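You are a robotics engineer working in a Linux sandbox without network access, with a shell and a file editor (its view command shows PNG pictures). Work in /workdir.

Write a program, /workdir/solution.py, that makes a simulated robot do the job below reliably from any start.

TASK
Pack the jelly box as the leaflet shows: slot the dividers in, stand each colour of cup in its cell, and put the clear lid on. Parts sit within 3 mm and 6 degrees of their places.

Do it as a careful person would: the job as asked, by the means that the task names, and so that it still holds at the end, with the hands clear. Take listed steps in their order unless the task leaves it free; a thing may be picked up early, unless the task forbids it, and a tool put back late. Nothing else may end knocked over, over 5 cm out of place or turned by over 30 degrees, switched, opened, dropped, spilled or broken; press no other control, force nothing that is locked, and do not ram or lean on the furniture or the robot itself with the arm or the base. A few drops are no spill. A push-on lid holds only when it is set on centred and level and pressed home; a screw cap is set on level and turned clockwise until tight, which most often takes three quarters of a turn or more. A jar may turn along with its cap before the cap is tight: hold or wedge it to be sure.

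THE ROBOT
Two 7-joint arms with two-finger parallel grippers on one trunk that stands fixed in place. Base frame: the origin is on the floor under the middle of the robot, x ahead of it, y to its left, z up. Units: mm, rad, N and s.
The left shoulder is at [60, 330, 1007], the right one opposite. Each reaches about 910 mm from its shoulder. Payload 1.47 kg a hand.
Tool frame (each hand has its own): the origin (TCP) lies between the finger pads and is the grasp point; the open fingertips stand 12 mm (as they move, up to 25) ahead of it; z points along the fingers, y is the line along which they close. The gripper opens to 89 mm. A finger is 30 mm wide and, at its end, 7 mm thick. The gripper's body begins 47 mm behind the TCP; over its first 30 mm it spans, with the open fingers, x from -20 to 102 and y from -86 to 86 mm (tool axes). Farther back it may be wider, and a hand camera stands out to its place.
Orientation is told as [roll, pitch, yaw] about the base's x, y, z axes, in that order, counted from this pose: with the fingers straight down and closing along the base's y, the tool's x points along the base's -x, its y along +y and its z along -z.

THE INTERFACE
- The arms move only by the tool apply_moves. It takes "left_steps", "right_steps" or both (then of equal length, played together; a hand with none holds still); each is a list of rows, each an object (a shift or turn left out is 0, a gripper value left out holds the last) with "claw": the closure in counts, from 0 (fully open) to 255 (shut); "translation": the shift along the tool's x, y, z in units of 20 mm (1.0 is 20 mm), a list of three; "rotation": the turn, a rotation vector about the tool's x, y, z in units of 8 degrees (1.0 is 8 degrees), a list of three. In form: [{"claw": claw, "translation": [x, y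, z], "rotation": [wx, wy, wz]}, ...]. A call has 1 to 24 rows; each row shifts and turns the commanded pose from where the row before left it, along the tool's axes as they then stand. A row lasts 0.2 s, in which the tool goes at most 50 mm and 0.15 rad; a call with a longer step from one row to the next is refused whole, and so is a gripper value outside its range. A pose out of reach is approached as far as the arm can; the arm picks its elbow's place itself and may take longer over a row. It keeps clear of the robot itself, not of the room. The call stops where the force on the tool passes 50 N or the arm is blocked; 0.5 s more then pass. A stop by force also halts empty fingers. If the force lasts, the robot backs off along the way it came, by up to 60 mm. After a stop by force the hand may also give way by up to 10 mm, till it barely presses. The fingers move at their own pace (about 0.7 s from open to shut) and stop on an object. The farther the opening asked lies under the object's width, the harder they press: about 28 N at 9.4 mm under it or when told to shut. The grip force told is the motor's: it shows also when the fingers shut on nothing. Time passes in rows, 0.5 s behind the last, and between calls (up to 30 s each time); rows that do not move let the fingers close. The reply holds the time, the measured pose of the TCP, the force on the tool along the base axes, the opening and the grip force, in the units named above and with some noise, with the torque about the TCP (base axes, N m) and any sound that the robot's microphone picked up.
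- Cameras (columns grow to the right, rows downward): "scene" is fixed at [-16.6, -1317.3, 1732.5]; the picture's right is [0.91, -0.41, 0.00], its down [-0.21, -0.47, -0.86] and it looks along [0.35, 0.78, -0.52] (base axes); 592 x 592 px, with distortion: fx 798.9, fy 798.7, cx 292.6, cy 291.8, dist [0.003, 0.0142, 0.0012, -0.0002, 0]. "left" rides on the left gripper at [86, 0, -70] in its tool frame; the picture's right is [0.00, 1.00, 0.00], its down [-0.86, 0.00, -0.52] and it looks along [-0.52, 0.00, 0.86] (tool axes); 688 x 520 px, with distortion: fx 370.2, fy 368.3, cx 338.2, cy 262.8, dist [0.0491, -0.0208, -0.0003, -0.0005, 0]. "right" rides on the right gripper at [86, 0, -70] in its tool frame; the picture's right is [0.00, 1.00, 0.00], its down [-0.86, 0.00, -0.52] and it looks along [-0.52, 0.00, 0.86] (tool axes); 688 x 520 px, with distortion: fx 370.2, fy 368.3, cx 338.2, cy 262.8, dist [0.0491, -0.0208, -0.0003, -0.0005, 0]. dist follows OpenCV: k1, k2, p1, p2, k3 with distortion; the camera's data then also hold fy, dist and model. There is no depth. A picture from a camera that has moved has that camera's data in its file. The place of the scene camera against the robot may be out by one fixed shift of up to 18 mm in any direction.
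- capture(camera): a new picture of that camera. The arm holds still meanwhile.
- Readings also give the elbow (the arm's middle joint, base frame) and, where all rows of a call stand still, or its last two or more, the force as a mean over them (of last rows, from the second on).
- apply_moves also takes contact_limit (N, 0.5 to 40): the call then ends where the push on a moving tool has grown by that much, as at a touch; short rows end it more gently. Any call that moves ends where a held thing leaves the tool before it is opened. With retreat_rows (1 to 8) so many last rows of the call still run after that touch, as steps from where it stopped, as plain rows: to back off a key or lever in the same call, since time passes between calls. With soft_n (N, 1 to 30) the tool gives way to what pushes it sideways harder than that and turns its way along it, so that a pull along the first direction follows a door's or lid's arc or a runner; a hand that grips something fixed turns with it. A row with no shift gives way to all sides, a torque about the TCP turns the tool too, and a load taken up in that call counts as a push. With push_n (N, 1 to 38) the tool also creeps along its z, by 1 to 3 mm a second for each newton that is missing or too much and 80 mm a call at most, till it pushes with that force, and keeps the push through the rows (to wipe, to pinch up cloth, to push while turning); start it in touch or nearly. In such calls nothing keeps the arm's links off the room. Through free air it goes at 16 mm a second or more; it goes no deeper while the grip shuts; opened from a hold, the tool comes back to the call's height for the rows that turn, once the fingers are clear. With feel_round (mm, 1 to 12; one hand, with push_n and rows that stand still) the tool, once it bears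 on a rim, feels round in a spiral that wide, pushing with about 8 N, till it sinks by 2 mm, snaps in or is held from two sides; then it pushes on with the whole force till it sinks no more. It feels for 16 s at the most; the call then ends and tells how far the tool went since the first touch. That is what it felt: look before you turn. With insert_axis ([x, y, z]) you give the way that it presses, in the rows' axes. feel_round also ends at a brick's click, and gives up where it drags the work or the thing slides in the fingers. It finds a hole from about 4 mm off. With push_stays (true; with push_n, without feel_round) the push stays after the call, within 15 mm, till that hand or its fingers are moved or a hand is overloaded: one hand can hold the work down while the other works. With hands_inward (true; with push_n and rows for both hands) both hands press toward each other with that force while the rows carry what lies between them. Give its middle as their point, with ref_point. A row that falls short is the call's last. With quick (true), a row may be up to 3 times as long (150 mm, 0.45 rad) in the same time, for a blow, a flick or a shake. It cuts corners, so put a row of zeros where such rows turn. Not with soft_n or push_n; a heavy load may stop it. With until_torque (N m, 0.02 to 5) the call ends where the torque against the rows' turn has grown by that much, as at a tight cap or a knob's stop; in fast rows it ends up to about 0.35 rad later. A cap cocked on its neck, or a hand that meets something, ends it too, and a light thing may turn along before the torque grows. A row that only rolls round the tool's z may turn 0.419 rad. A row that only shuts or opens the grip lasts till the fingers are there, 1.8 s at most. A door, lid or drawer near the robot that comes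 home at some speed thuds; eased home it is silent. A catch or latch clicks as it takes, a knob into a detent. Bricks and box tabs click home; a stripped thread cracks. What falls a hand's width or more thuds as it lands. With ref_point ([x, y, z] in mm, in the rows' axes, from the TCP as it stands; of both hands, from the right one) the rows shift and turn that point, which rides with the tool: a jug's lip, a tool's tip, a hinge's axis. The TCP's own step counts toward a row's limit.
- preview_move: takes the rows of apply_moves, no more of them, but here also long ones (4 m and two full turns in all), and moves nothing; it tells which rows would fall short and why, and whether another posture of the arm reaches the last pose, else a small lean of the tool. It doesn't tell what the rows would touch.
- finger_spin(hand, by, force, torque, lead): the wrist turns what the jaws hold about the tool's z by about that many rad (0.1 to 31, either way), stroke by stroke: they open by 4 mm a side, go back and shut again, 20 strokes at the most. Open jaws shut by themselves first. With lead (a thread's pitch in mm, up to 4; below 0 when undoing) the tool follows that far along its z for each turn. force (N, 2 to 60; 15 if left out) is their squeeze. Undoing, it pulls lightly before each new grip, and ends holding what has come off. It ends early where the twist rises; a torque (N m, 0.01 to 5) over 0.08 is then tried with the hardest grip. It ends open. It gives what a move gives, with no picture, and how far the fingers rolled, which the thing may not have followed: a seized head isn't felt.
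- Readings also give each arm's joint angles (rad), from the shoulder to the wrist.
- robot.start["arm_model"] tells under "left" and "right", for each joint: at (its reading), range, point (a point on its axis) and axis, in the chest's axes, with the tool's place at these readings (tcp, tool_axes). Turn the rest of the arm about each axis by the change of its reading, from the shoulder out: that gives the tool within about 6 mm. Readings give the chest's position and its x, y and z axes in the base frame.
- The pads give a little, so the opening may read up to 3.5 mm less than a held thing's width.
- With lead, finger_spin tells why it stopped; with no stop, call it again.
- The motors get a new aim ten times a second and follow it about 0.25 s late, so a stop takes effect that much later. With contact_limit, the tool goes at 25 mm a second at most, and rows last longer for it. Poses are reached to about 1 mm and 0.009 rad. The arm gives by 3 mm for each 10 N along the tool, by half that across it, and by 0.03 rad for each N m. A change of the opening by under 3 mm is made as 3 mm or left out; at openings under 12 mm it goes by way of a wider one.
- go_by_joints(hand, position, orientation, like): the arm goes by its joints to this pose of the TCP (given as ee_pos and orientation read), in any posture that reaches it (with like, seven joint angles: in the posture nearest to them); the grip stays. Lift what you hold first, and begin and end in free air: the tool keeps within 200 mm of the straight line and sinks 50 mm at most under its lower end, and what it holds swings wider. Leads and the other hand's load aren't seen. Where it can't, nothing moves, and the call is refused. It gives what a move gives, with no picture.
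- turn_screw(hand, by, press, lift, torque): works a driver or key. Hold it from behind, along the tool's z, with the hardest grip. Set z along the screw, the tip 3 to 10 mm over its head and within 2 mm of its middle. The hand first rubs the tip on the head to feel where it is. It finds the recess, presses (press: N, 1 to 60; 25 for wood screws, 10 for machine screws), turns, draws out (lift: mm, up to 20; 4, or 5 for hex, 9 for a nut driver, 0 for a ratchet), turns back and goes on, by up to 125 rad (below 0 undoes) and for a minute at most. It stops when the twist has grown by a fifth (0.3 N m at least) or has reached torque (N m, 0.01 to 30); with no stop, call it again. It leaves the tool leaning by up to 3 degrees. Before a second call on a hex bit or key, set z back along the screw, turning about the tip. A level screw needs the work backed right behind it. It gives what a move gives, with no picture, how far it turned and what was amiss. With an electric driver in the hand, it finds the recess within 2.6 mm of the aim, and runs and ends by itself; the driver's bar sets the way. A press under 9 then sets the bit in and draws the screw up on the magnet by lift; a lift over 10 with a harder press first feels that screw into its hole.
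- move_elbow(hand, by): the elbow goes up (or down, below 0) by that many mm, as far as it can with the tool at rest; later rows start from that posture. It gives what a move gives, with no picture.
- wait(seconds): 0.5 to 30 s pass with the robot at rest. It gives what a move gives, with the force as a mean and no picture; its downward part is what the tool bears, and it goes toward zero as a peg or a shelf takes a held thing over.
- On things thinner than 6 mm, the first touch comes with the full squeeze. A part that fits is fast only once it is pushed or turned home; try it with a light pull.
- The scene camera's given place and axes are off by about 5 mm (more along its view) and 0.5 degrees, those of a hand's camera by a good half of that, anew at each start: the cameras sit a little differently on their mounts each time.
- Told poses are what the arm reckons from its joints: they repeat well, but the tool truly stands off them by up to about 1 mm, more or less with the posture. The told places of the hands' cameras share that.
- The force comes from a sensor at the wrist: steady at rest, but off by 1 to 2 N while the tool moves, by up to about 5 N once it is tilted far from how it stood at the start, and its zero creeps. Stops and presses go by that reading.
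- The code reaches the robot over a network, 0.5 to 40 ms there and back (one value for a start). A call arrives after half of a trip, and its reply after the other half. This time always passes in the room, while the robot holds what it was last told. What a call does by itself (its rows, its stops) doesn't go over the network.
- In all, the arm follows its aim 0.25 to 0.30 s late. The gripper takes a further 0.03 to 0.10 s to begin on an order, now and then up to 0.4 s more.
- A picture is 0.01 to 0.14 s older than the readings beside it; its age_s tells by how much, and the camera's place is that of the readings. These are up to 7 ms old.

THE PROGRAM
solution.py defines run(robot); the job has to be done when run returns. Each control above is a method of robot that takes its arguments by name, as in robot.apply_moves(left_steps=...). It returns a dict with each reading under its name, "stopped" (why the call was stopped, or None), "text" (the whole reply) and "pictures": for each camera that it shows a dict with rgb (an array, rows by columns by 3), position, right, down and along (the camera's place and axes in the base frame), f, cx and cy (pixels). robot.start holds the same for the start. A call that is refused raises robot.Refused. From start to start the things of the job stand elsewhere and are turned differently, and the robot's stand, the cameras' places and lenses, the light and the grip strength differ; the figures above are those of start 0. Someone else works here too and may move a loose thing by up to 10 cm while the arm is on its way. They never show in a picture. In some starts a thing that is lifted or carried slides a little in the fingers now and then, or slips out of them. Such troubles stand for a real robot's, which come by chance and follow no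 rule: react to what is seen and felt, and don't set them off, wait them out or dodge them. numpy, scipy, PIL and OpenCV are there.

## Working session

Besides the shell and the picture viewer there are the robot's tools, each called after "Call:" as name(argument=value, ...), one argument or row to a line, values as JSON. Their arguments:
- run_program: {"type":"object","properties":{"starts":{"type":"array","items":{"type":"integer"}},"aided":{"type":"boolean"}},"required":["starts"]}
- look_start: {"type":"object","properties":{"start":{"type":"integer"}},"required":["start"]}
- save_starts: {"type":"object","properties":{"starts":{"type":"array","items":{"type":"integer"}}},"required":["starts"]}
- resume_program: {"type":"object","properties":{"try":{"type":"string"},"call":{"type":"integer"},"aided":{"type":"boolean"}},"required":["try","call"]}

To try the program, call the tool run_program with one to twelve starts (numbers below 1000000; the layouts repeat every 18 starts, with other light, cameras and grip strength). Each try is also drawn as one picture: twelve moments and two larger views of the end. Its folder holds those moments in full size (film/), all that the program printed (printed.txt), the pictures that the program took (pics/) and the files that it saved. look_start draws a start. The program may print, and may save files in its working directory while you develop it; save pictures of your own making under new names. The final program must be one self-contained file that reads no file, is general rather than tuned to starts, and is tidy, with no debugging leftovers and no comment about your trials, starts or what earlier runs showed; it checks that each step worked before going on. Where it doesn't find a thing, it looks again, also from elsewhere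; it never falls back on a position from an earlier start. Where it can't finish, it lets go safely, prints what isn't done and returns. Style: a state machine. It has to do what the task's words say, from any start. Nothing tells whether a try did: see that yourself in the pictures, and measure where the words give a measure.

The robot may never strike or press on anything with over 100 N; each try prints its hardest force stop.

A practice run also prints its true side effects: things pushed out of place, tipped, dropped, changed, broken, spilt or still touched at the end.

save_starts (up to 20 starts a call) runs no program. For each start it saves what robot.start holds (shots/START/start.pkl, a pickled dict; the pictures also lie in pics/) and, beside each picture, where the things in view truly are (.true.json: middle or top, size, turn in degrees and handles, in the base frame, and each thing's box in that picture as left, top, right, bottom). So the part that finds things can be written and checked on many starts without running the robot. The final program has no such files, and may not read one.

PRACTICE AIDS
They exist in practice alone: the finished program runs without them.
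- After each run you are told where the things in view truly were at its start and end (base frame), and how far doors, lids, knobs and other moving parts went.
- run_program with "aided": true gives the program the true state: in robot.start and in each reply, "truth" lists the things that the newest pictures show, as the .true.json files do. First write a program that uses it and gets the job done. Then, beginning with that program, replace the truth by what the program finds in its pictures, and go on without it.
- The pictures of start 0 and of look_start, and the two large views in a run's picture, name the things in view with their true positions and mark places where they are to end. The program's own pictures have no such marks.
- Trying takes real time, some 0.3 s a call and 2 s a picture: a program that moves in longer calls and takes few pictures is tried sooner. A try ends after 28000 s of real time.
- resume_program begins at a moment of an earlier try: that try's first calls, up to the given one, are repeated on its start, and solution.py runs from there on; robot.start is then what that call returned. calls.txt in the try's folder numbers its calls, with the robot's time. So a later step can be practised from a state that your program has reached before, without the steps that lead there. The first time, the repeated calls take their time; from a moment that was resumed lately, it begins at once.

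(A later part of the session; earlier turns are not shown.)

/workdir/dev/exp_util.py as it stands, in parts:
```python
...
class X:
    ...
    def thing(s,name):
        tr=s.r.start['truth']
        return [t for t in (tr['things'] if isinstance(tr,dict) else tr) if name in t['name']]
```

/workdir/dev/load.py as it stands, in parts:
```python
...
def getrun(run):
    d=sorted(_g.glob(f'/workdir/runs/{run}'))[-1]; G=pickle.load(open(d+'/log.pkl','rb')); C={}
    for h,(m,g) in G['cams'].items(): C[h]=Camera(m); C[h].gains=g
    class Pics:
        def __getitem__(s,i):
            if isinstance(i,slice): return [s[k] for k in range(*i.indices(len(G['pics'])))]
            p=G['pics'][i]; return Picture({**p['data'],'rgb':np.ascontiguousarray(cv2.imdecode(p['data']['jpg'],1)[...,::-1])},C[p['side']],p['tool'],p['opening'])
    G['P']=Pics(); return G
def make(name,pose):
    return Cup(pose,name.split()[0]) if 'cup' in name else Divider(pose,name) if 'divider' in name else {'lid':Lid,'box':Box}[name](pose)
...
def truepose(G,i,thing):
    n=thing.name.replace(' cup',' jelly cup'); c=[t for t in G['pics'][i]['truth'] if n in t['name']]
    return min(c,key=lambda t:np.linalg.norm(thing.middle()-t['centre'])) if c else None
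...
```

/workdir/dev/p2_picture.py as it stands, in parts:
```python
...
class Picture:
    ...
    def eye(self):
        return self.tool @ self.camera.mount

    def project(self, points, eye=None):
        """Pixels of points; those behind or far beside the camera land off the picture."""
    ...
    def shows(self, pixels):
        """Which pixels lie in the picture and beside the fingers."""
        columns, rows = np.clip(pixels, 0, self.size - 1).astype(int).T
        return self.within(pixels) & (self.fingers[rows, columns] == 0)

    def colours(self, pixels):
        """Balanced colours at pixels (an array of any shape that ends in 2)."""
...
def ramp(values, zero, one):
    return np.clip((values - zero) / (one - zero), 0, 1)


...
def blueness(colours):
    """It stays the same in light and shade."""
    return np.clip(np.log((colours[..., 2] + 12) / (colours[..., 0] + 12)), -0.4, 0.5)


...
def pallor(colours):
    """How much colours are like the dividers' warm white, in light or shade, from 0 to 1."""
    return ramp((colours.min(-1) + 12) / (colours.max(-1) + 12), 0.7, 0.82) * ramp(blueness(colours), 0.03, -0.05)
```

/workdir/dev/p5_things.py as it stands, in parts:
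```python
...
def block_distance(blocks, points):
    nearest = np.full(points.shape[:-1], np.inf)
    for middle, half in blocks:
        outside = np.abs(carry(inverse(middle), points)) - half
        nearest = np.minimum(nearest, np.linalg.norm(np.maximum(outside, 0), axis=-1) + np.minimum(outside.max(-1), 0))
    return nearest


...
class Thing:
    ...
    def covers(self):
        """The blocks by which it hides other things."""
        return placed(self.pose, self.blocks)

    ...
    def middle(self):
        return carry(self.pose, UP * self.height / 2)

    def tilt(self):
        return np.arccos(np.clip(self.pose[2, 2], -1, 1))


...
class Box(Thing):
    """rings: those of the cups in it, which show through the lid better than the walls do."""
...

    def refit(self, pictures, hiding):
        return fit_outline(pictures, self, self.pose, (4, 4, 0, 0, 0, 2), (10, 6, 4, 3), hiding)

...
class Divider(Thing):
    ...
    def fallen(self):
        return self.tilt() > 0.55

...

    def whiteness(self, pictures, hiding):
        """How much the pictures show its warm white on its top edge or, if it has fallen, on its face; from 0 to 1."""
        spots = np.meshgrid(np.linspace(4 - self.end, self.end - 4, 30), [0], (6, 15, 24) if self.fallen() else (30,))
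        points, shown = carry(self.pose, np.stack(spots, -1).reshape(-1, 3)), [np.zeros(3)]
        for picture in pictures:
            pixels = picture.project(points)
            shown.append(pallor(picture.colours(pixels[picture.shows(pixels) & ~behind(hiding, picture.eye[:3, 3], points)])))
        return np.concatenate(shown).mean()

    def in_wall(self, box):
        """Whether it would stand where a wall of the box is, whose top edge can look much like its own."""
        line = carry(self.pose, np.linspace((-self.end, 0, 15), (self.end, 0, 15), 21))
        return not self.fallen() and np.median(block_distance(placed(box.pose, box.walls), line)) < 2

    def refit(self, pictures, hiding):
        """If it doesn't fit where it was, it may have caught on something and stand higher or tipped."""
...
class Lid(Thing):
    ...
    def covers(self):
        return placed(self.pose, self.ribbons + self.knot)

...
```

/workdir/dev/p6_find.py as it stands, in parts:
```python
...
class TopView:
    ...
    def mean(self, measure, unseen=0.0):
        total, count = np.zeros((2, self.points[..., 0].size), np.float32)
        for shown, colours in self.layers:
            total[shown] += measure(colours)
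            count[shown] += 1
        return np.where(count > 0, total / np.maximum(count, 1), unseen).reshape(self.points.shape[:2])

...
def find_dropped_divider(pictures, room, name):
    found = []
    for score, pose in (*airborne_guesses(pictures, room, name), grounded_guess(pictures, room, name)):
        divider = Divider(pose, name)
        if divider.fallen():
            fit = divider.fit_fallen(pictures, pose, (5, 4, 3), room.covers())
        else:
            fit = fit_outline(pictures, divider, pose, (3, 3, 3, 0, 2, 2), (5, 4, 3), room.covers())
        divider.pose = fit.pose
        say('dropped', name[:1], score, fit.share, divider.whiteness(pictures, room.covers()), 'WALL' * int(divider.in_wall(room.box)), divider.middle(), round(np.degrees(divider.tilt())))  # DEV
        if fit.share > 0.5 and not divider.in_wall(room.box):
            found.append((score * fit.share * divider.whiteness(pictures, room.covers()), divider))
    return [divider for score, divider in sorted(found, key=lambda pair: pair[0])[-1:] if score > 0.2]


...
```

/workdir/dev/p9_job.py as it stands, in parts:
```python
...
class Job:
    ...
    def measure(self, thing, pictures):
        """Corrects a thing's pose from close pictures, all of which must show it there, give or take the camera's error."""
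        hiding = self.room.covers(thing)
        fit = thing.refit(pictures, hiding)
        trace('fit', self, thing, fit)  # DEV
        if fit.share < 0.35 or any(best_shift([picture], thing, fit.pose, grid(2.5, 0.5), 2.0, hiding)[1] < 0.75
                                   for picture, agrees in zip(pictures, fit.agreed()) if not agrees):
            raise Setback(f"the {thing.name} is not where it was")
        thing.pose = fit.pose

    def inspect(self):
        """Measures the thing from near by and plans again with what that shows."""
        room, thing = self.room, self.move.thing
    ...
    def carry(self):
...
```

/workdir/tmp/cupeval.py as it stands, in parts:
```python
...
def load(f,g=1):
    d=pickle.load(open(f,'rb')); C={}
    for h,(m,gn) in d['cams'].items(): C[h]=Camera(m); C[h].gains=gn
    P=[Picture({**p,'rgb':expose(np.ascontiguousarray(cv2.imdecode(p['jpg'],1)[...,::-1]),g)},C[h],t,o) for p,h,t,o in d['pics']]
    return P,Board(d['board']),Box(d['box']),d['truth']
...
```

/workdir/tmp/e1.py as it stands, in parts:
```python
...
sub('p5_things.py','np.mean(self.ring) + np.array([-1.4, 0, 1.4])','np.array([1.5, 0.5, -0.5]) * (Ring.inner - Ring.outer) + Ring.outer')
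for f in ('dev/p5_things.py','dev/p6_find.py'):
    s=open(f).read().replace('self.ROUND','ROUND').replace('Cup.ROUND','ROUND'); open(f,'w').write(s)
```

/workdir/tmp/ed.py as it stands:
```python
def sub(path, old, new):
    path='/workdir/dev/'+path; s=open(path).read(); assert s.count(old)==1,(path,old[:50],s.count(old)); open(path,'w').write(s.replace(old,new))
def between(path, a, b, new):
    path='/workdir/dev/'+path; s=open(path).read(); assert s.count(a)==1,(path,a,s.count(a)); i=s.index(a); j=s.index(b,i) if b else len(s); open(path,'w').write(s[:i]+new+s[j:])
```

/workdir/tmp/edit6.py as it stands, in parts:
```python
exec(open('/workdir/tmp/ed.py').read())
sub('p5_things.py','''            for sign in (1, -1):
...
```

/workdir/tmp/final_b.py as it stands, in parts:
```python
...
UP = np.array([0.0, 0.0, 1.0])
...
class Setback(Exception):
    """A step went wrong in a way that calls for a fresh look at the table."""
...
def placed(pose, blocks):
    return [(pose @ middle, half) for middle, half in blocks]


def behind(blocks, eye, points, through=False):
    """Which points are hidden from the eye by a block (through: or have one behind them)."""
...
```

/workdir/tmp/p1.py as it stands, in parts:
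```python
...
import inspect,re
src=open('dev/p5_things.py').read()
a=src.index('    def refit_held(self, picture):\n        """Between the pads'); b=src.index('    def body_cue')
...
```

```bash
cd /workdir; cat dev/trace.py | head -70; cat > tmp/q5.py <<'EOF'
exec(open('/workdir/dev/load.py').read())
import os
for d in sorted(_g.glob('runs/01[4-7]_*')+_g.glob('runs/02[01]_*')):
    if not os.path.exists(d+'/log.pkl'): continue
    G=getrun(d.split('/')[-1]); out=[]
    for e in G['events']:
        if e['kind']=='fit' and 'divider' in e['name']:
            n=e['n']; P=G['P'][n-2:n]; t=Divider(e['pose'],e['name'])
            tr=truepose(G,n-1,t) if G['pics'][n-1].get('truth') else None
            err=np.linalg.norm(t.middle()-tr['centre']) if tr else -1
            out.append((round(float(t.whiteness(P,[])),2),'F'*int(t.fallen()),round(float(err)),round(float(e.get('share',-1)),2)))
    print(d,len(out),sorted(out)[:6],flush=True)
EOF
python3 - <<'EOF'
import pickle
G=pickle.load(open('/workdir/runs/017_start4/log.pkl','rb'))
print([ {k:(v if not hasattr(v,'shape') else v.shape) for k,v in e.items()} for e in G['events'] if e['kind']=='fit'][:2])
EOF
```

```text
import pickle, time, traceback
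np.set_printoptions(precision=1, suppress=True, linewidth=200)
LOG = dict(pics=[], lines=[], truth=None, events=[], t=0)
def say(*a):
    LOG['lines'].append(f"{LOG['t']:.0f} " + ' '.join(f'{x:.2f}' if isinstance(x, (float, np.floating)) else str(x) for x in a))
def true_of(thing, pose):
    n = thing.name.replace(' cup', ' jelly cup').replace('box', 'box base')
    c = [t for t in LOG['truth'] or [] if n in t['name']]
    if not c: return ''
    m = carry(pose, UP * {'lid': 39, 'box': 15}.get(thing.name, thing.height / 2))
    t = min(c, key=lambda t: np.linalg.norm(m - t['centre']))
    tilt = np.degrees(np.arccos(np.clip(pose[2, 2], -1, 1)))
    return f"err{m - t['centre']} tilt {tilt:.0f}/{t['tilt']}" + ('' if 'cup' in n else f" yaw{wrap(np.degrees(yaw_of(pose)) - t['yaw'], 180):.1f}")
def trace(kind, who, *a):
    if kind == 'read':
        LOG['t'] = who.reply.get('t', 0); LOG.setdefault('reads', []).append((LOG['t'], who.side, LOG.get('state'), who.asked, who.opening, who.squeeze, who.load and who.load.name, who.pose, who.wrench, who.stopped))
        if who.load is not None and (who.squeeze < 5 or not who.holds()): say('DIP', who.load.name, who.opening, who.squeeze)
    if kind == 'look':
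        LOG['truth'] = a[0].get('truth'); d = dict(a[0]['pictures'][who.side]); rgb = d.pop('rgb')
        d['jpg'] = cv2.imencode('.jpg', np.asarray(rgb)[..., 2::-1], [cv2.IMWRITE_JPEG_QUALITY, 96, cv2.IMWRITE_JPEG_SAMPLING_FACTOR, cv2.IMWRITE_JPEG_SAMPLING_FACTOR_444])[1]
        LOG['pics'].append(dict(side=who.side, data=d, tool=who.pose, opening=who.opening, truth=LOG['truth'], state=LOG.get('state'), mount=who.camera.mount, joints=who.joints))
    if kind == 'state':
        LOG['state'] = a[0].__name__; LOG['job'] = who; say('==', LOG['state'], f"p{len(LOG['pics'])} cpu{time.process_time():.0f}")
    if kind == 'world':
        say('world', ' '.join(f"{t.name[:3]}{true_of(t, t.pose)[3:].split(' tilt')[0] or t.middle()}" for t in who.room.things))
        LOG['events'].append(dict(kind='world', n=len(LOG['pics']), heights=who.room.clutter.heights.astype(np.float32), box=who.room.box.pose, board=who.room.board.pose, things=[(t.name, t.pose) for t in who.room.things]))
    if kind in ('fit', 'held'):
        thing, fit = a; d = inverse(thing.pose) @ fit.pose
        say(kind, thing.name, f"p{len(LOG['pics']) - 1}", fit.hits, fit.seen, 'moved', carry(d, UP * thing.height / 2) - UP * thing.height / 2, np.degrees(turn_vector(d[:3, :3])), true_of(thing, fit.pose))
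        LOG['events'].append(dict(kind=kind, n=len(LOG['pics']), k=len(fit.seen), name=thing.name, before=thing.pose, after=fit.pose, box=who.room.box.pose, things=[(t.name, t.pose) for t in who.room.things if t is not thing]))
_run = run
def run(robot):
    try: _run(robot)
    except Exception: print(traceback.format_exc()[-900:]); say(traceback.format_exc())
    finally:
        job = LOG.pop('job'); LOG['cams'] = {a.side: (a.camera.mount, a.camera.gains) for a in job.arms}; LOG['complaints'] = job.complaints
        LOG['start'] = {k: v for k, v in robot.start.items() if k != 'pictures'}
        open('log.txt', 'w').write('\n'.join(LOG['lines'])); pickle.dump(LOG, open('log.pkl', 'wb'))
[{'kind': 'fit', 'n': 40, 'k': 2, 'name': 'long divider', 'before': (4, 4), 'after': (4, 4), 'box': (4, 4), 'things': [('lid', array([[-1.41211485e-02, -9.99894658e-01, -3.35664141e-03,
         7.23712308e+02],
       [ 9.99893094e-01, -1.41337048e-02,  3.74691924e-03,
        -1.80979383e+02],
       [-3.79396631e-03, -3.30337176e-03,  9.99987347e-01,
         7.69012008e+02],
       [ 0.00000000e+00,  0.00000000e+00,  0.00000000e+00,
         1.00000000e+00]])), ('short divider', array([[-1.76313948e-02, -9.99844555e-01,  0.00000000e+00,
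         5.79587282e+02],
       [ 9.99844555e-01, -1.76313948e-02,  0.00000000e+00,
        -1.23395847e+02],
       [ 0.00000000e+00,  0.00000000e+00,  1.00000000e+00,
         7.74214335e+02],
       [ 0.00000000e+00,  0.00000000e+00,  0.00000000e+00,
         1.00000000e+00]])), ('short divider', array([[-1.85913001e-02, -9.99827167e-01,  0.00000000e+00,
         5.81378187e+02],
       [ 9.99827167e-01, -1.85913001e-02,  0.00000000e+00,
        -2.43770073e+02],
       [ 0.00000000e+00,  0.00000000e+00,  1.00000000e+00,
         7.74907932e+02],
       [ 0.00000000e+00,  0.00000000e+00,  0.00000000e+00,
         1.00000000e+00]])), ('short divider', array([[-1.86179955e-02, -9.99826670e-01,  0.00000000e+00,
         6.16646503e+02],
       [ 9.99826670e-01, -1.86179955e-02,  0.00000000e+00,
        -1.82778423e+02],
       [ 0.00000000e+00,  0.00000000e+00,  1.00000000e+00,
         7.74377675e+02],
       [ 0.00000000e+00,  0.00000000e+00,  0.00000000e+00,
         1.00000000e+00]])), ('green cup', array([[  1.        ,   0.        ,   0.        , 503.        ],
       [  0.        ,   1.        ,   0.        , 176.        ],
       [  0.        ,   0.        ,   1.        , 769.81825902],
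       [  0.        ,   0.        ,   0.        ,   1.        ]])), ('red cup', array([[  1.        ,   0.        ,   0.        , 515.        ],
       [  0.        ,   1.        ,   0.        , 101.        ],
       [  0.        ,   0.        ,   1.        , 769.81825902],
       [  0.        ,   0.        ,   0.        ,   1.        ]])), ('purple cup', array([[  1.        ,   0.        ,   0.        , 506.        ],
       [  0.        ,   1.        ,   0.        , 392.        ],
       [  0.        ,   0.        ,   1.        , 769.81825902],
       [  0.        ,   0.        ,   0.        ,   1.        ]])), ('purple cup', array([[  1.        ,   0.        ,   0.        , 725.        ],
       [  0.        ,   1.        ,   0.        , 272.        ],
       [  0.        ,   0.        ,   1.        , 769.81825902],
       [  0.        ,   0.        ,   0.        ,   1.        ]])), ('orange cup', array([[  1.        ,   0.        ,   0.        , 770.        ],
       [  0.        ,   1.        ,   0.        , 404.        ],
       [  0.        ,   0.        ,   1.        , 769.81825902],
       [  0.        ,   0.        ,   0.        ,   1.        ]])), ('orange cup', array([[  1.        ,   0.        ,   0.        , 638.        ],
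       [  0.        ,   1.        ,   0.        , 314.        ],
       [  0.        ,   0.        ,   1.        , 769.81825902],
       [  0.        ,   0.        ,   0.        ,   1.        ]])), ('green cup', array([[ 2.30447505e-17, -1.00000000e+00,  2.20845525e-16,
         5.57000000e+02],
       [ 1.03784330e-01,  2.22044605e-16,  9.94599826e-01,
         4.65124204e+02],
       [-9.94599826e-01,  0.00000000e+00,  1.03784330e-01,
         7.74531219e+02],
       [ 0.00000000e+00,  0.00000000e+00,  0.00000000e+00,
         1.00000000e+00]])), ('red cup', array([[ 2.30447505e-17, -1.00000000e+00,  2.20845525e-16,
         6.32000000e+02],
       [ 1.03784330e-01,  2.22044605e-16,  9.94599826e-01,
         4.62124204e+02],
       [-9.94599826e-01,  0.00000000e+00,  1.03784330e-01,
         7.74531219e+02],
       [ 0.00000000e+00,  0.00000000e+00,  0.00000000e+00,
         1.00000000e+00]]))]}, {'kind': 'fit', 'n': 41, 'k': 3, 'name': 'long divider', 'before': (4, 4), 'after': (4, 4), 'box': (4, 4), 'things': [('lid', array([[-1.41211485e-02, -9.99894658e-01, -3.35664141e-03,
         7.23712308e+02],
       [ 9.99893094e-01, -1.41337048e-02,  3.74691924e-03,
        -1.80979383e+02],
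       [-3.79396631e-03, -3.30337176e-03,  9.99987347e-01,
         7.69012008e+02],
       [ 0.00000000e+00,  0.00000000e+00,  0.00000000e+00,
         1.00000000e+00]])), ('short divider', array([[-1.76313948e-02, -9.99844555e-01,  0.00000000e+00,
         5.79587282e+02],
       [ 9.99844555e-01, -1.76313948e-02,  0.00000000e+00,
        -1.23395847e+02],
       [ 0.00000000e+00,  0.00000000e+00,  1.00000000e+00,
         7.74214335e+02],
       [ 0.00000000e+00,  0.00000000e+00,  0.00000000e+00,
         1.00000000e+00]])), ('short divider', array([[-1.85913001e-02, -9.99827167e-01,  0.00000000e+00,
         5.81378187e+02],
       [ 9.99827167e-01, -1.85913001e-02,  0.00000000e+00,
        -2.43770073e+02],
       [ 0.00000000e+00,  0.00000000e+00,  1.00000000e+00,
         7.74907932e+02],
       [ 0.00000000e+00,  0.00000000e+00,  0.00000000e+00,
         1.00000000e+00]])), ('short divider', array([[-1.86179955e-02, -9.99826670e-01,  0.00000000e+00,
         6.16646503e+02],
       [ 9.99826670e-01, -1.86179955e-02,  0.00000000e+00,
        -1.82778423e+02],
       [ 0.00000000e+00,  0.00000000e+00,  1.00000000e+00,
         7.74377675e+02],
       [ 0.00000000e+00,  0.00000000e+00,  0.00000000e+00,
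         1.00000000e+00]])), ('green cup', array([[  1.        ,   0.        ,   0.        , 503.        ],
       [  0.        ,   1.        ,   0.        , 176.        ],
       [  0.        ,   0.        ,   1.        , 769.81825902],
       [  0.        ,   0.        ,   0.        ,   1.        ]])), ('red cup', array([[  1.        ,   0.        ,   0.        , 515.        ],
       [  0.        ,   1.        ,   0.        , 101.        ],
       [  0.        ,   0.        ,   1.        , 769.81825902],
       [  0.        ,   0.        ,   0.        ,   1.        ]])), ('purple cup', array([[  1.        ,   0.        ,   0.        , 506.        ],
       [  0.        ,   1.        ,   0.        , 392.        ],
       [  0.        ,   0.        ,   1.        , 769.81825902],
       [  0.        ,   0.        ,   0.        ,   1.        ]])), ('purple cup', array([[  1.        ,   0.        ,   0.        , 725.        ],
       [  0.        ,   1.        ,   0.        , 272.        ],
       [  0.        ,   0.        ,   1.        , 769.81825902],
       [  0.        ,   0.        ,   0.        ,   1.        ]])), ('orange cup', array([[  1.        ,   0.        ,   0.        , 770.        ],
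       [  0.        ,   1.        ,   0.        , 404.        ],
       [  0.        ,   0.        ,   1.        , 769.81825902],
       [  0.        ,   0.        ,   0.        ,   1.        ]])), ('orange cup', array([[  1.        ,   0.        ,   0.        , 638.        ],
       [  0.        ,   1.        ,   0.        , 314.        ],
       [  0.        ,   0.        ,   1.        , 769.81825902],
       [  0.        ,   0.        ,   0.        ,   1.        ]])), ('green cup', array([[ 2.30447505e-17, -1.00000000e+00,  2.20845525e-16,
         5.57000000e+02],
       [ 1.03784330e-01,  2.22044605e-16,  9.94599826e-01,
         4.65124204e+02],
       [-9.94599826e-01,  0.00000000e+00,  1.03784330e-01,
         7.74531219e+02],
       [ 0.00000000e+00,  0.00000000e+00,  0.00000000e+00,
         1.00000000e+00]])), ('red cup', array([[ 2.30447505e-17, -1.00000000e+00,  2.20845525e-16,
         6.32000000e+02],
       [ 1.03784330e-01,  2.22044605e-16,  9.94599826e-01,
         4.62124204e+02],
       [-9.94599826e-01,  0.00000000e+00,  1.03784330e-01,
         7.74531219e+02],
       [ 0.00000000e+00,  0.00000000e+00,  0.00000000e+00,
         1.00000000e+00]]))]}]
```

```bash
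cd /workdir; cat > tmp/q5.py <<'EOF'
exec(open('/workdir/dev/load.py').read())
import os
for d in sorted(_g.glob('runs/01[4-7]_*')+_g.glob('runs/02[01]_*')):
    if not os.path.exists(d+'/log.pkl'): continue
    G=getrun(d.split('/')[-1]); out=[]
    for e in G['events']:
        if e['kind']=='fit' and 'divider' in e['name']:
            n=e['n']; P=G['P'][n-e['k']:n]; t=Divider(e['after'],e['name'])
            tr=truepose(G,n-1,t) if G['pics'][n-1].get('truth') else None
            err=np.linalg.norm(t.middle()-tr['centre']) if tr else -1
            hid=[c for th in [make(*x) for x in e['things']]+[Box(e['box'])] for c in th.covers()]
            out.append((round(float(t.whiteness(P,hid)),2),'F'*int(t.fallen())+'W'*int(t.in_wall(Box(e['box']))),round(float(err))))
    print(d[5:],len(out),sorted(out)[:5],[o for o in out if o[2]>6 or 'W' in o[1]][:6],flush=True)
EOF
timeout 550 python3 tmp/q5.py 2>&1 | tail -40
```

```text
014_start19 18 [(0.85, '', 2), (0.87, '', 0), (0.88, '', 1), (0.88, '', 2), (0.89, '', 1)] []
014_start22 2 [(0.9, '', 1), (0.92, '', 1)] []
015_start22 12 [(0.89, '', 1), (0.92, '', 1), (0.95, '', 1), (0.95, 'F', 1), (0.95, 'F', 3)] []
015_start24 15 [(0.77, '', 1), (0.78, '', 1), (0.79, '', 16), (0.8, '', 1), (0.8, '', 1)] [(0.79, '', 16), (0.8, '', 16)]
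015_start28 22 [(0.87, '', 0), (0.9, '', 1), (0.9, '', 1), (0.92, '', 1), (0.93, '', 1)] []
016_start22 17 [(0.86, '', 2), (0.9, '', 1), (0.92, '', 1), (0.93, '', 3), (0.94, '', 1)] []
016_start24 21 [(0.47, '', 17), (0.77, '', 0), (0.79, '', 1), (0.79, '', 2), (0.8, '', 0)] [(0.47, '', 17)]
017_start10 14 [(0.86, '', 2), (0.89, '', 1), (0.9, '', 3), (0.92, '', 1), (0.92, '', 2)] []
017_start11 12 [(0.89, '', 2), (0.9, '', 2), (0.91, '', 2), (0.92, '', 2), (0.93, '', 3)] []
017_start13 12 [(0.89, '', 1), (0.9, '', 1), (0.92, '', 1), (0.93, '', 1), (0.94, '', 0)] []
017_start15 12 [(0.88, '', 1), (0.9, '', 2), (0.93, '', 2), (0.95, '', 0), (0.95, '', 1)] []
017_start16 12 [(0.88, '', 2), (0.88, '', 2), (0.9, '', 2), (0.92, '', 1), (0.93, '', 0)] []
017_start17 12 [(0.88, '', 3), (0.9, '', 4), (0.92, '', 1), (0.93, '', 4), (0.94, '', 2)] []
017_start4 14 [(0.86, '', 1), (0.89, '', 1), (0.91, '', 1), (0.91, '', 1), (0.91, '', 1)] []
017_start5 12 [(0.89, '', 2), (0.9, '', 2), (0.92, '', 3), (0.94, '', 0), (0.94, '', 2)] []
020_start39 18 [(0.73, '', 1), (0.78, '', 1), (0.79, '', 1), (0.79, '', 1), (0.81, '', 1)] []
020_start44 12 [(0.87, '', 1), (0.89, '', 2), (0.91, '', 2), (0.92, '', 1), (0.93, '', 0)] []
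021_start113 14 [(0.06, '', 3), (0.16, '', 1), (0.25, '', 0), (0.44, '', 1), (0.89, '', 1)] []
021_start44 17 [(0.88, '', 2), (0.88, '', 2), (0.9, '', 1), (0.91, '', 1), (0.91, '', 2)] []
```

```bash
cd /workdir; cat dev/p2_picture.py; cat > tmp/q6.py <<'EOF'
exec(open('/workdir/dev/load.py').read())
G=getrun('021_start113'); print({h:g for h,(m,g) in G['cams'].items()})
for e in G['events']:
    if e['kind']=='fit' and 'divider' in e['name']:
        n=e['n']; P=G['P'][n-e['k']:n]; t=Divider(e['after'],e['name'])
        pts=carry(t.pose,np.linspace((4-t.end,0,30),(t.end-4,0,30),30))
        print(P[0].camera.gains, round(float(t.whiteness(P,[])),2),[np.median(p.colours(p.project(pts)),0).round() for p in P])
EOF
python3 tmp/q6.py
```

```text
# ---------------------------------------------------------------- pictures

class Camera:
    """What is known of a hand's camera: its pose on the hand and the gains that undo its colour cast."""

    def __init__(self, mount):
        self.mount, self.gains = mount, np.ones(3, np.float32)


class Picture:
    """One picture of a hand's camera, with the hand's pose and opening at that moment."""

    def __init__(self, data, camera, tool, opening):
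        self.rgb = np.asarray(data["rgb"])[..., :3]
        self.focal = np.array([data["f"], data.get("fy", data["f"])], float)
        self.centre = np.array([data["cx"], data["cy"]], float)
        self.dist = np.array(data.get("dist", np.zeros(5)), float)
        self.size = np.array(self.rgb.shape[1::-1])
        self.camera, self.tool, self.opening = camera, tool, opening
        self.smooth = cv2.GaussianBlur(self.rgb.astype(np.float32), (0, 0), 0.7)
        self.fingers = self.mask(placed(tool, finger_blocks(opening, 5.0)))

    @staticmethod
    def told_pose(data):
        axes = np.array([data["right"], data["down"], data["along"]], float).T
        return frame(data["position"], Rotation.from_matrix(axes).as_matrix())

    @property
    def eye(self):
        return self.tool @ self.camera.mount

    def project(self, points, eye=None):
        """Pixels of points; those behind or far beside the camera land off the picture."""
        local = carry(inverse(self.eye if eye is None else eye), points)
        depth = np.maximum(local[..., 2], 1e-3)
        x, y = np.clip(local[..., 0] / depth, -1.5, 1.5), np.clip(local[..., 1] / depth, -1.5, 1.5)
        k1, k2, p1, p2, k3 = self.dist
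        r = x * x + y * y
        gain = 1 + r * (k1 + r * (k2 + r * k3))
        u = x * gain + 2 * p1 * x * y + p2 * (r + 2 * x * x)
        v = y * gain + p1 * (r + 2 * y * y) + 2 * p2 * x * y
        pixels = np.stack([u, v], -1) * self.focal + self.centre
        pixels[local[..., 2] < 5] = -1e4
        return pixels

    def matrix(self):
        return np.array([[self.focal[0], 0, self.centre[0]], [0, self.focal[1], self.centre[1]], [0, 0, 1]])

    def within(self, pixels, border=2):
        return np.all((pixels >= border) & (pixels <= self.size - 1 - border), axis=-1)

    def shows(self, pixels):
        """Which pixels lie in the picture and beside the fingers."""
        columns, rows = np.clip(pixels, 0, self.size - 1).astype(int).T
        return self.within(pixels) & (self.fingers[rows, columns] == 0)

    def colours(self, pixels):
        """Balanced colours at pixels (an array of any shape that ends in 2)."""
        spots = np.asarray(pixels, np.float32).reshape(-1, 2)
        padded = np.zeros((len(spots) // 512 * 512 + 512, 2), np.float32)
        padded[:len(spots)] = spots
        values = cv2.remap(self.smooth, padded.reshape(-1, 512, 2), None, cv2.INTER_LINEAR,
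                           borderMode=cv2.BORDER_REPLICATE)
        return values.reshape(-1, 3)[:len(spots)].reshape(pixels.shape[:-1] + (3,)) * self.camera.gains

    def mask(self, blocks):
        """The pixels that some blocks take up."""
        mask = np.zeros(self.rgb.shape[:2], np.uint8)
        for middle, half in blocks:
            cv2.fillConvexPoly(mask, cv2.convexHull(self.project(carry(middle, CORNERS * half)).astype(np.int32)), 1)
        return mask


# ---------------------------------------------------------------- colours

BOARD_TINT = np.array([1.17, 1.0, 0.79])
# hue, its spread and its drift in glare (degrees), and the saturations between which the likeness rises from 0 to 1
HUES = {"red": (-3, 12, 0, 0.2, 0.45), "orange": (27, 9, 10, 0.45, 0.65), "green": (122, 35, 0, 0.1, 0.3),
        "purple": (277, 22, 10, 0.1, 0.3), "brown": (33, 14, 0, 0.12, 0.22)}


def ramp(values, zero, one):
    return np.clip((values - zero) / (one - zero), 0, 1)


def likeness(colours, name):
    """How much colours are like a named one, from 0 to 1. Near the top of the camera's range they wash out."""
    red, green, blue = np.moveaxis(colours, -1, 0)
    across, along = (green - blue) * 0.866, red - (green + blue) / 2
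    brightest = colours.max(-1)
    glare = ramp(brightest, 220, 245)
    saturation = np.hypot(across, along) / (brightest + 10) * (1 + 0.6 * glare)
    hue, spread, drift, pale, full = HUES[name]
    off = wrap(np.degrees(np.arctan2(across, along)) - hue, 360)
    off = np.abs(off - np.clip(off, 0, drift * glare))
    return ramp(off, 1.7 * spread, spread) * ramp(saturation, pale, full)


def blueness(colours):
    """It stays the same in light and shade."""
    return np.clip(np.log((colours[..., 2] + 12) / (colours[..., 0] + 12)), -0.4, 0.5)


def whiteness(colours):
    return np.log(colours.min(-1) + 12)


def white_lines(image):
    """Where an image of whiteness has thin bright lines, from 0 to 1."""
    return ramp(cv2.morphologyEx(image, cv2.MORPH_TOPHAT, np.ones((7, 7))), 0.05, 0.3)


def pallor(colours):
    """How much colours are like the dividers' warm white, in light or shade, from 0 to 1."""
    return ramp((colours.min(-1) + 12) / (colours.max(-1) + 12), 0.7, 0.82) * ramp(blueness(colours), 0.03, -0.05)
{'right': array([1., 1., 1.], dtype=float32), 'left': array([1., 1., 1.], dtype=float32)}
[1. 1. 1.] 0.89 [array([229., 217., 193.], dtype=float32), array([234., 223., 198.], dtype=float32)]
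[1. 1. 1.] 0.92 [array([229., 217., 193.], dtype=float32), array([233., 223., 198.], dtype=float32), array([219., 207., 185.], dtype=float32)]
[1. 1. 1.] 0.25 [array([247., 254., 257.], dtype=float32), array([247., 250., 246.], dtype=float32)]
[1. 1. 1.] 0.95 [array([221., 209., 185.], dtype=float32), array([247., 239., 212.], dtype=float32)]
[1. 1. 1.] 0.97 [array([221., 208., 184.], dtype=float32), array([247., 239., 213.], dtype=float32), array([232., 219., 194.], dtype=float32)]
[1. 1. 1.] 0.05 [array([248., 254., 255.], dtype=float32), array([247., 254., 257.], dtype=float32)]
[1. 1. 1.] 0.95 [array([199., 187., 166.], dtype=float32), array([197., 186., 166.], dtype=float32)]
[1. 1. 1.] 0.97 [array([199., 187., 166.], dtype=float32), array([197., 186., 166.], dtype=float32), array([187., 176., 156.], dtype=float32)]
[1. 1. 1.] 0.16 [array([247., 254., 258.], dtype=float32), array([248., 254., 258.], dtype=float32)]
[1. 1. 1.] 0.95 [array([221., 209., 184.], dtype=float32), array([241., 230., 206.], dtype=float32)]
[1. 1. 1.] 0.97 [array([220., 209., 184.], dtype=float32), array([241., 231., 206.], dtype=float32), array([247., 243., 219.], dtype=float32)]
[1. 1. 1.] 0.95 [array([244., 234., 209.], dtype=float32), array([237., 224., 199.], dtype=float32)]
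[1. 1. 1.] 0.97 [array([244., 234., 210.], dtype=float32), array([237., 224., 198.], dtype=float32), array([239., 235., 217.], dtype=float32)]
[1. 1. 1.] 0.44 [array([252., 254., 254.], dtype=float32), array([252., 253., 243.], dtype=float32)]
```

```bash
cd /workdir; cat tmp/q3.py; cat dev/p7_arm.py | sed -n 1,140p
```

```text
import sys
exec(open('/workdir/dev/load.py').read())
class Rm(Room):
    def __init__(s): s.things=[]; s.clutter=None; s.leeway=0; s.floor=760
def cases():
    part=int(sys.argv[1]); last=None
    if part==0:
        cams,bp=pickle.load(open('tmp/c137.pkl','rb')); C={}
        for h,(m,g) in cams.items(): C[h]=Camera(m); C[h].gains=g
        R=rawrun('023_start137')[2:]; P=[rawpic(r,C) for r in R[41:63]]
        yield dict(run='137',k=1,box=bp,board=find_board(P,769).pose,odd=[dict(name='long divider',centre=[357,-233,770],tilt=90,yaw=-91)],truth=None,things=[]),P
    for c in pickle.load(open('tmp/dcases.pkl','rb'))[part::2]:
        if last!=c['run']: G=getrun(c['run']); last=c['run']
        yield c,[G['P'][i] for i in c['idx']]
for c,P in cases():
    room=Rm(); room.box=Box(c['box']); room.board=Board(c['board']); room.holder=find_holder(P,room.board,room.box); room.things=find_lid(P,769)
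    if c['truth'] is None: room.things+=list(dividers_in_holder(P,room.holder,['short divider']*3))
    else:
        for t in c['truth']:
            if t not in c['odd']: room.things.append(Divider(flat(t['centre'][0],t['centre'][1],t['centre'][2]-15,np.radians(t['yaw'])),t['name']))
        room.things+=[make(n,p) for n,p in c['things'] if 'cup' in n and room.box.holds(p[:3,3])]
    print('==',c['run'],c['k'],[(t['name'][:1],t['centre'],t['tilt']) for t in c['odd']])
    for name in sorted(t['name'] for t in c['odd']) or ['long divider','short divider']:
        LOG['lines'].clear(); got=find_dropped_divider(P,room,name)
        err=[min(np.linalg.norm(d.middle()-t['centre']) for t in c['odd']).round(1) if c['odd'] else 'FALSE' for d in got]
        print('   ',name[:1],'->',err,' | '.join(l[12:] for l in LOG['lines'] if 'dropped' in l),flush=True)
        if c['odd']: room.things+=got


# ---------------------------------------------------------------- driving an arm

class Arm:
    def __init__(self, robot, side):
        start = robot.start
        self.robot, self.side = robot, side
        self.linkage = Linkage(start["arm_model"][side], frame(start["chest position"], np.array(start["chest axes"]).T))
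        self.outward = np.sign(self.linkage.shoulder[1])
        self.parking = frame((300, 520 * self.outward, 1080), pointing(np.radians(75) * self.outward))
        self.grip, self.load, self.load_pose = None, None, None
        self.parked, self.asked = False, 0.0
        self._read(start)
        self.camera = Camera(inverse(self.pose) @ Picture.told_pose(start["pictures"][side]))

    def _read(self, reply):
        def own(name):
            return np.array(reply[f"{self.side}_{name}"], float)

        self.pose = frame(own("ee_pos"), Rotation.from_euler("xyz", own("orientation")).as_matrix() @ TOOL_DOWN)
        self.joints, self.wrench = own("joint angles"), np.r_[own("ft_force"), 1000 * own("wrist_torque")]
        self.opening, self.squeeze = float(own("opening")), float(own("finger_force"))
        self.stopped = reply.get("stopped")
        self.reply = reply; trace('read', self)  # DEV
        if self.load is not None and not self.holds():
            raise Setback(f"the {self.load.name} has slipped out of the fingers")

    def _rows(self, rows, **limits):
        self._read(self.robot.apply_moves(**{self.side + "_steps": rows}, **limits))

    def glide(self, goal, pace=20.0, **limits):
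        """Goes straight to a pose, pace mm a row. Tells whether it got through without a stop."""
        way, spin = goal[:3, 3] - self.pose[:3, 3], turn_vector(self.pose[:3, :3].T @ goal[:3, :3])
        count = int(max(np.linalg.norm(way) / pace, np.linalg.norm(spin) / 0.08)) + 1
        rows = [{"translation": (way @ self.pose[:3, :3] @ turn(spin * k / count) / count / 20).tolist(),
                 "rotation": (np.degrees(spin) / count / 8).tolist()} for k in range(count)]
        for first in range(0, count, 24):
            self._rows(rows[first:first + 24], **limits)
            if self.stopped:
                return False
        return True

    def weigh(self):
        """The force (N) and the torque (N mm) on the tool at rest."""
        self._rows([{}] * 3)
        return self.wrench

    def lower(self, goal, force, free):
        """Goes down toward a pose. Gives what the tool bears more than in free air where it is held up, or else None.

        A long thing that catches at its far end swings in the fingers under little force, so the torque counts too."""
        def burden():
            return max(self.wrench[2] - free[2], np.hypot(*(self.wrench - free)[3:5]) / 130) / force

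        for _ in range(5):
            if self.glide(goal, 2.0 if force < 8 else 3.0, contact_limit=force) and burden() <= 0.6:
                return None
            for _ in range(4):
                self.rise(-0.7)
                self.weigh()
                if burden() > 0.6:
                    return self.wrench - free
            if self.pose[2, 3] < goal[2, 3] + 1:
                return None
        return self.wrench - free

    def rise(self, height, pace=15.0):
        return self.glide(shifted(self.pose, UP * height), pace)

    def swing(self, joints):
        """Goes to a posture by the joints."""
        pose = self.linkage.forward(joints)[0][0]
        self.parked = False
        self._read(self.robot.go_by_joints(
            hand=self.side, position=pose[:3, 3].tolist(), like=joints.tolist(),
            orientation=Rotation.from_matrix(pose[:3, :3] @ TOOL_DOWN).as_euler("xyz").tolist()))
        if self.stopped:
            raise Setback(f"the {self.side} arm was stopped: {self.stopped}")

    def set_opening(self, width):
        self.asked = width
        self._rows([{"claw": int(np.clip(round((88.9 - width) / 0.35), 0, 255))}])

    def look(self):
        self._rows([{}])
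        data = self.robot.capture(camera=self.side)
        trace('look', self, data)  # DEV
        return Picture(data["pictures"][self.side], self.camera, self.pose, self.opening)

    def holds(self):
        """Whether something of the grip's width keeps the fingers from shutting as far as they were asked to."""
        return max(self.asked + 1.3, self.grip.width - 6) < self.opening < self.grip.width + 4 and self.asked < self.grip.width

    def carried(self):
        """The held thing, at the place where it is now."""
        self.load.pose = self.pose @ self.load_pose
        return self.load


# ---------------------------------------------------------------- room to move

HAND_BODY = [block((-30, 30), (-50, 50), (-100, -55)), block((-39, 39), (-50, 50), (-180, -100)),
             block((-60, -38), (-30, 30), (-128, -85)), block((70, 107), (-22, 22), (-108, -58)),
             block((35, 75), (-22, 22), (-135, -95)), block((-45, 45), (-45, 45), (-250, -180))]
AMPLE = 15.0


def hand_skin(opening):
    """Points on the hand, and the room that each must keep."""
    fingers = finger_blocks(opening)
    parts = [(block_skin(fingers[0::3], 7.6), 1.5), (block_skin(fingers[1::3], 11.5), 1.5),
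             (block_skin(fingers[2::3], 20), 5.0), (block_skin(HAND_BODY, 25), 9.0)]
    return np.vstack([points for points, _ in parts]), np.concatenate([np.full(len(points), room) for points, room in parts])


class Clutter:
    """Distances from whatever the depth maps show, other than the things of the job."""

    STEP = 4.0

    def __init__(self, points, level, known):
        """known: which points lie over ground where all things are known by their shapes."""
        points[known & (points[:, 2] < level + 110), 2] = level
        points = points[points[:, 2] > level - 40]
        self.corner = np.r_[WORK_AREA[0], level - 12]
        shape = np.r_[(WORK_AREA[1] + [100, 0] - WORK_AREA[0]) / self.STEP, 110].astype(int)
        cells = np.round((points[:, :2] - self.corner[:2]) / self.STEP).astype(int)
        inside = np.all((cells >= 0) & (cells < shape[:2]), axis=1)
        heights = np.full(shape[:2], -np.inf)
        np.maximum.at(heights, tuple(cells[inside].T), points[inside, 2])
        away, nearest = ndimage.distance_transform_edt(np.isinf(heights), return_indices=True)
        self.heights = ndimage.median_filter(np.where(away * self.STEP < 80, heights[tuple(nearest)], level), 3)
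        tops = np.where(self.heights > level + 11, self.heights - 4, -np.inf)
        free = self.corner[2] + self.STEP * np.arange(shape[2]) > tops[..., None]
        self.field = np.float32(self.STEP) * (self.depth_in(free) - self.depth_in(~free) + ~free)

    @staticmethod
    def depth_in(region):
        """How many cells deep each cell lies in a region; reckoned slice by slice, to spare memory."""
```

```bash
cd /workdir; cat > tmp/e30.py <<'EOF'
exec(open('/workdir/tmp/ed.py').read())
sub('dev/p2_picture.py','''    """How much colours are like the dividers' warm white, in light or shade, from 0 to 1."""
    return ramp((colours.min(-1) + 12) / (colours.max(-1) + 12), 0.7, 0.82) * ramp(blueness(colours), 0.03, -0.05)''',
'''    """How much colours are like the dividers' warm white, from 0 to 1; in shade, in light, or washed out by glare."""
    warmth = np.maximum(ramp(blueness(colours), 0.03, -0.05), ramp(colours.min(-1), 222, 236))
    return ramp((colours.min(-1) + 12) / (colours.max(-1) + 12), 0.7, 0.82) * warmth''')
s=open('dev/p5_things.py').read()
a=s.index('    def whiteness(self, pictures, hiding):'); b=s.index('    def refit(self, pictures, hiding):\n        """If it doesn\'t fit where')
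s=s[:a]+'''    def credit(self, pictures, hiding, box):
        """How much the pictures show its warm white on its top edge or, if it has fallen, on its face; from 0 to 1.

        The top of the box's wall can look much like that edge, so it gets none where such a wall stands."""
        spots = np.meshgrid(np.linspace(4 - self.end, self.end - 4, 30), [0], (6, 15, 24) if self.fallen() else (30,))
        points, shown = carry(self.pose, np.stack(spots, -1).reshape(-1, 3)), [np.zeros(3)]
        if not self.fallen() and np.median(block_distance(placed(box.pose, box.walls), points - UP * 15)) < 2:
            return 0.0
        for picture in pictures:
            pixels = picture.project(points)
            shown.append(pallor(picture.colours(pixels[picture.shows(pixels) & ~behind(hiding, picture.eye[:3, 3], points)])))
        return np.concatenate(shown).mean()

'''+s[b:]
open('dev/p5_things.py','w').write(s)
s=open('dev/p6_find.py').read()
a=s.index("        say('dropped', name[:1]"); b=s.index("    return [divider for score, divider in sorted(found")
s=s[:a]+'''        say('dropped', name[:1], score, fit.share, divider.credit(pictures, room.covers(), room.box), divider.middle(), round(np.degrees(divider.tilt())))  # DEV
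        if fit.share > 0.5:
            found.append((score * fit.share * divider.credit(pictures, room.covers(), room.box), divider))
'''+s[b:]
open('dev/p6_find.py','w').write(s)
sub('dev/p9_job.py','''            raise Setback(f"the {thing.name} is not where it was")
        thing.pose = fit.pose
''','''            raise Setback(f"the {thing.name} is not where it was")
        if isinstance(thing, Divider) and Divider(fit.pose, thing.name).credit(pictures, hiding, self.room.box) < 0.25:
            raise Setback(f"what seemed to be the {thing.name} is something else")
        thing.pose = fit.pose
''')
EOF
python3 tmp/e30.py; sed -i "s/t.whiteness(P,hid)/t.credit(P,hid,Box(e['box']))/; s/+'W'\*int(t.in_wall(Box(e\['box'\])))//" tmp/q5.py
(python3 tmp/q3.py 0 > tmp/q3_0.txt 2>&1; python3 tmp/q5.py > tmp/q5.txt 2>&1) & python3 tmp/q3.py 1 > tmp/q3_1.txt 2>&1; wait; cut -c1-50 tmp/q3_0.txt tmp/q3_1.txt | awk '/^==/{printf "\n%s %s ",$2,$3; next}{printf "| %s %s ",$1,$3}' ; echo; cut -c1-120 tmp/q5.txt
```

```text
137 1 | l [np.float64(1.4)] 
014_start19 0 | l [] | s ['FALSE'] 
014_start22 0 | l [] | s [] 
014_start22 2 | l [np.float64(1.8)] 
014_start22 4 | l [np.float64(1.5)] 
015_start22 1 | l [np.float64(3.3)] 
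015_start22 3 | l [np.float64(1.4)] | s [np.float64(1.6)] 
015_start24 0 | l [] | s [] 
015_start24 3 | s [np.float64(1.5)] 
015_start28 1 | l [np.float64(1.3)] 
015_start28 3 | s [np.float64(0.8)] | s [np.float64(2.1)] 
015_start28 5 | s [np.float64(3.5)] 
016_start22 1 | l [np.float64(2.3)] 
016_start22 5 | s [np.float64(3.0)] 
016_start22 7 | s [np.float64(2.1)] 
016_start24 1 | l [] 
016_start24 3 | l [np.float64(0.5)] 
016_start24 5 | s [np.float64(1.9)] 
016_start24 7 | s [np.float64(2.8)] 
017_start10 0 | l [] | s [] 
019_start39 0 | l [] | s [] 
012_start24 1 | l [np.float64(1.3)] 
012_start24 3 | l [np.float64(0.7)] | s [np.float64(1.0)] 
017_start4 0 | l [] | s [] 
017_start13 0 | l [] | s [] 
017_start16 0 | l [] | s [] 
014_start19 3 | s [np.float64(2.7)] 
014_start22 1 | l [np.float64(1.0)] 
014_start22 3 | l [np.float64(1.1)] 
015_start22 0 | l [] | s [] 
015_start22 2 | l [np.float64(2.1)] | s [np.float64(1.4)] 
015_start22 4 | l [np.float64(3.7)] | s [np.float64(1.8)] 
015_start24 1 | l [np.float64(16.2)] 
015_start28 0 | l [] | s [] 
015_start28 2 | s [np.float64(2.5)] 
015_start28 4 | s [np.float64(1.9)] | s [np.float64(1.7)] 
016_start22 0 | l [] | s [] 
016_start22 4 | s [np.float64(1.8)] 
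016_start22 6 | s [np.float64(2.1)] 
016_start24 0 | l [] | s [] 
016_start24 2 | l [np.float64(1.0)] 
016_start24 4 | s [np.float64(3.0)] 
016_start24 6 | s [np.float64(2.6)] 
016_start24 8 | s [np.float64(2.1)] 
021_start113 0 | l [] | s [] 
012_start24 0 | l [] | s [] 
012_start24 2 | l [np.float64(1.7)] 
010_start0 0 | l [] | s [] 
017_start11 0 | l [] | s [] 
017_start15 0 | l [] | s [] 
020_start44 0 | l [] | s [] 
Traceback (most recent call last):
  File "/workdir/tmp/q5.py", line 12, in <module>
    out.append((round(float(t.credit(P,hid,Box(e['box']))),2),'F'*int(t.fallen()),round(float(err))))
                            ^^^^^^^^
AttributeError: 'Divider' object has no attribute 'credit'. Did you mean: 'refit'?
Traceback (most recent call last):
  File "/workdir/tmp/e30.py", line 2, in <module>
    sub('dev/p2_picture.py','''    """How much colours are like the dividers' warm white, in light or shade, from 0 to 1."""
    ~~~^^^^^^^^^^^^^^^^^^^^^^^^^^^^^^^^^^^^^^^^^^^^^^^^^^^^^^^^^^^^^^^^^^^^^^^^^^^^^^^^^^^^^^^^^^^^^^^^^^^^^^^^^^^^^^^^^^^^^
        return ramp((colours.min(-1) + 12) / (colours.max(-1) + 12), 0.7, 0.82) * ramp(blueness(colours), 0.03, -0.05)''',
        ^^^^^^^^^^^^^^^^^^^^^^^^^^^^^^^^^^^^^^^^^^^^^^^^^^^^^^^^^^^^^^^^^^^^^^^^^^^^^^^^^^^^^^^^^^^^^^^^^^^^^^^^^^^^^^^^^^
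    '''    """How much colours are like the dividers' warm white, from 0 to 1; in shade, in light, or washed out by glare."""
    ^^^^^^^^^^^^^^^^^^^^^^^^^^^^^^^^^^^^^^^^^^^^^^^^^^^^^^^^^^^^^^^^^^^^^^^^^^^^^^^^^^^^^^^^^^^^^^^^^^^^^^^^^^^^^^^^^^^^^^^^^
        warmth = np.maximum(ramp(blueness(colours), 0.03, -0.05), ramp(colours.min(-1), 222, 236))
        ^^^^^^^^^^^^^^^^^^^^^^^^^^^^^^^^^^^^^^^^^^^^^^^^^^^^^^^^^^^^^^^^^^^^^^^^^^^^^^^^^^^^^^^^^^
        return ramp((colours.min(-1) + 12) / (colours.max(-1) + 12), 0.7, 0.82) * warmth''')
        ^^^^^^^^^^^^^^^^^^^^^^^^^^^^^^^^^^^^^^^^^^^^^^^^^^^^^^^^^^^^^^^^^^^^^^^^^^^^^^^^^^^^
  File "<string>", line 2, in sub
FileNotFoundError: [Errno 2] No such file or directory: '/workdir/dev/dev/p2_picture.py'
```

```bash
cd /workdir; sed -i "s#sub('dev/#sub('#" tmp/e30.py; python3 tmp/e30.py && grep -n "credit" dev/p*.py | cut -c1-110 && cp tmp/q3_0.txt tmp/q3_0.old && cp tmp/q3_1.txt tmp/q3_1.old && { (python3 tmp/q3.py 0 > tmp/q3_0.txt 2>&1; python3 tmp/q5.py > tmp/q5.txt 2>&1) & python3 tmp/q3.py 1 > tmp/q3_1.txt 2>&1; wait; }; for k in 0 1; do diff <(cut -d']' -f1 tmp/q3_$k.old) <(cut -d']' -f1 tmp/q3_$k.txt); done; cut -c1-120 tmp/q5.txt
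```

```text
dev/p5_things.py:247:    def credit(self, pictures, hiding, box):
dev/p6_find.py:244:        say('dropped', name[:1], score, fit.share, divider.credit(pictures, room.covers(), 
dev/p6_find.py:246:            found.append((score * fit.share * divider.credit(pictures, room.covers(), room.
dev/p9_job.py:309:        if isinstance(thing, Divider) and Divider(fit.pose, thing.name).credit(pictures, hid
2c2
<     s -> [np.float64(2.7)
---
>     s -> [np.float64(2.5)
014_start19 18 [(0.85, '', 2), (0.87, '', 0), (0.88, '', 1), (0.88, '', 2), (0.89, '', 1)] []
014_start22 2 [(0.9, '', 1), (0.92, '', 1)] []
015_start22 12 [(0.89, '', 1), (0.92, '', 1), (0.95, '', 1), (0.95, 'F', 1), (0.95, 'F', 3)] []
015_start24 15 [(0.77, '', 1), (0.78, '', 1), (0.79, '', 16), (0.8, '', 1), (0.8, '', 1)] [(0.79, '', 16), (0.8, '', 16)
015_start28 22 [(0.87, '', 0), (0.9, '', 1), (0.9, '', 1), (0.92, '', 1), (0.93, '', 1)] []
016_start22 17 [(0.86, '', 2), (0.9, '', 1), (0.92, '', 1), (0.93, '', 3), (0.94, '', 1)] []
016_start24 21 [(0.47, '', 17), (0.77, '', 0), (0.79, '', 1), (0.79, '', 2), (0.8, '', 0)] [(0.47, '', 17)]
017_start10 14 [(0.86, '', 2), (0.89, '', 1), (0.9, '', 3), (0.92, '', 1), (0.92, '', 2)] []
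017_start11 12 [(0.89, '', 2), (0.9, '', 2), (0.91, '', 2), (0.92, '', 2), (0.93, '', 3)] []
017_start13 12 [(0.89, '', 1), (0.9, '', 1), (0.92, '', 1), (0.93, '', 1), (0.94, '', 0)] []
017_start15 12 [(0.88, '', 1), (0.9, '', 2), (0.93, '', 2), (0.95, '', 0), (0.95, '', 1)] []
017_start16 12 [(0.88, '', 2), (0.88, '', 2), (0.9, '', 2), (0.92, '', 1), (0.93, '', 0)] []
017_start17 12 [(0.88, '', 3), (0.9, '', 4), (0.93, '', 4), (0.95, '', 1), (0.95, '', 1)] []
017_start4 14 [(0.86, '', 1), (0.89, '', 1), (0.91, '', 1), (0.91, '', 1), (0.91, '', 1)] []
017_start5 12 [(0.89, '', 2), (0.9, '', 2), (0.92, '', 3), (0.94, '', 0), (0.94, '', 2)] []
020_start39 18 [(0.73, '', 1), (0.78, '', 1), (0.79, '', 1), (0.79, '', 1), (0.81, '', 1)] []
020_start44 12 [(0.87, '', 1), (0.89, '', 2), (0.91, '', 2), (0.92, '', 1), (0.93, '', 0)] []
021_start113 14 [(0.89, '', 0), (0.89, '', 1), (0.92, '', 1), (0.95, '', 1), (0.95, '', 1)] []
021_start44 17 [(0.88, '', 2), (0.88, '', 2), (0.9, '', 1), (0.91, '', 1), (0.91, '', 2)] []
```

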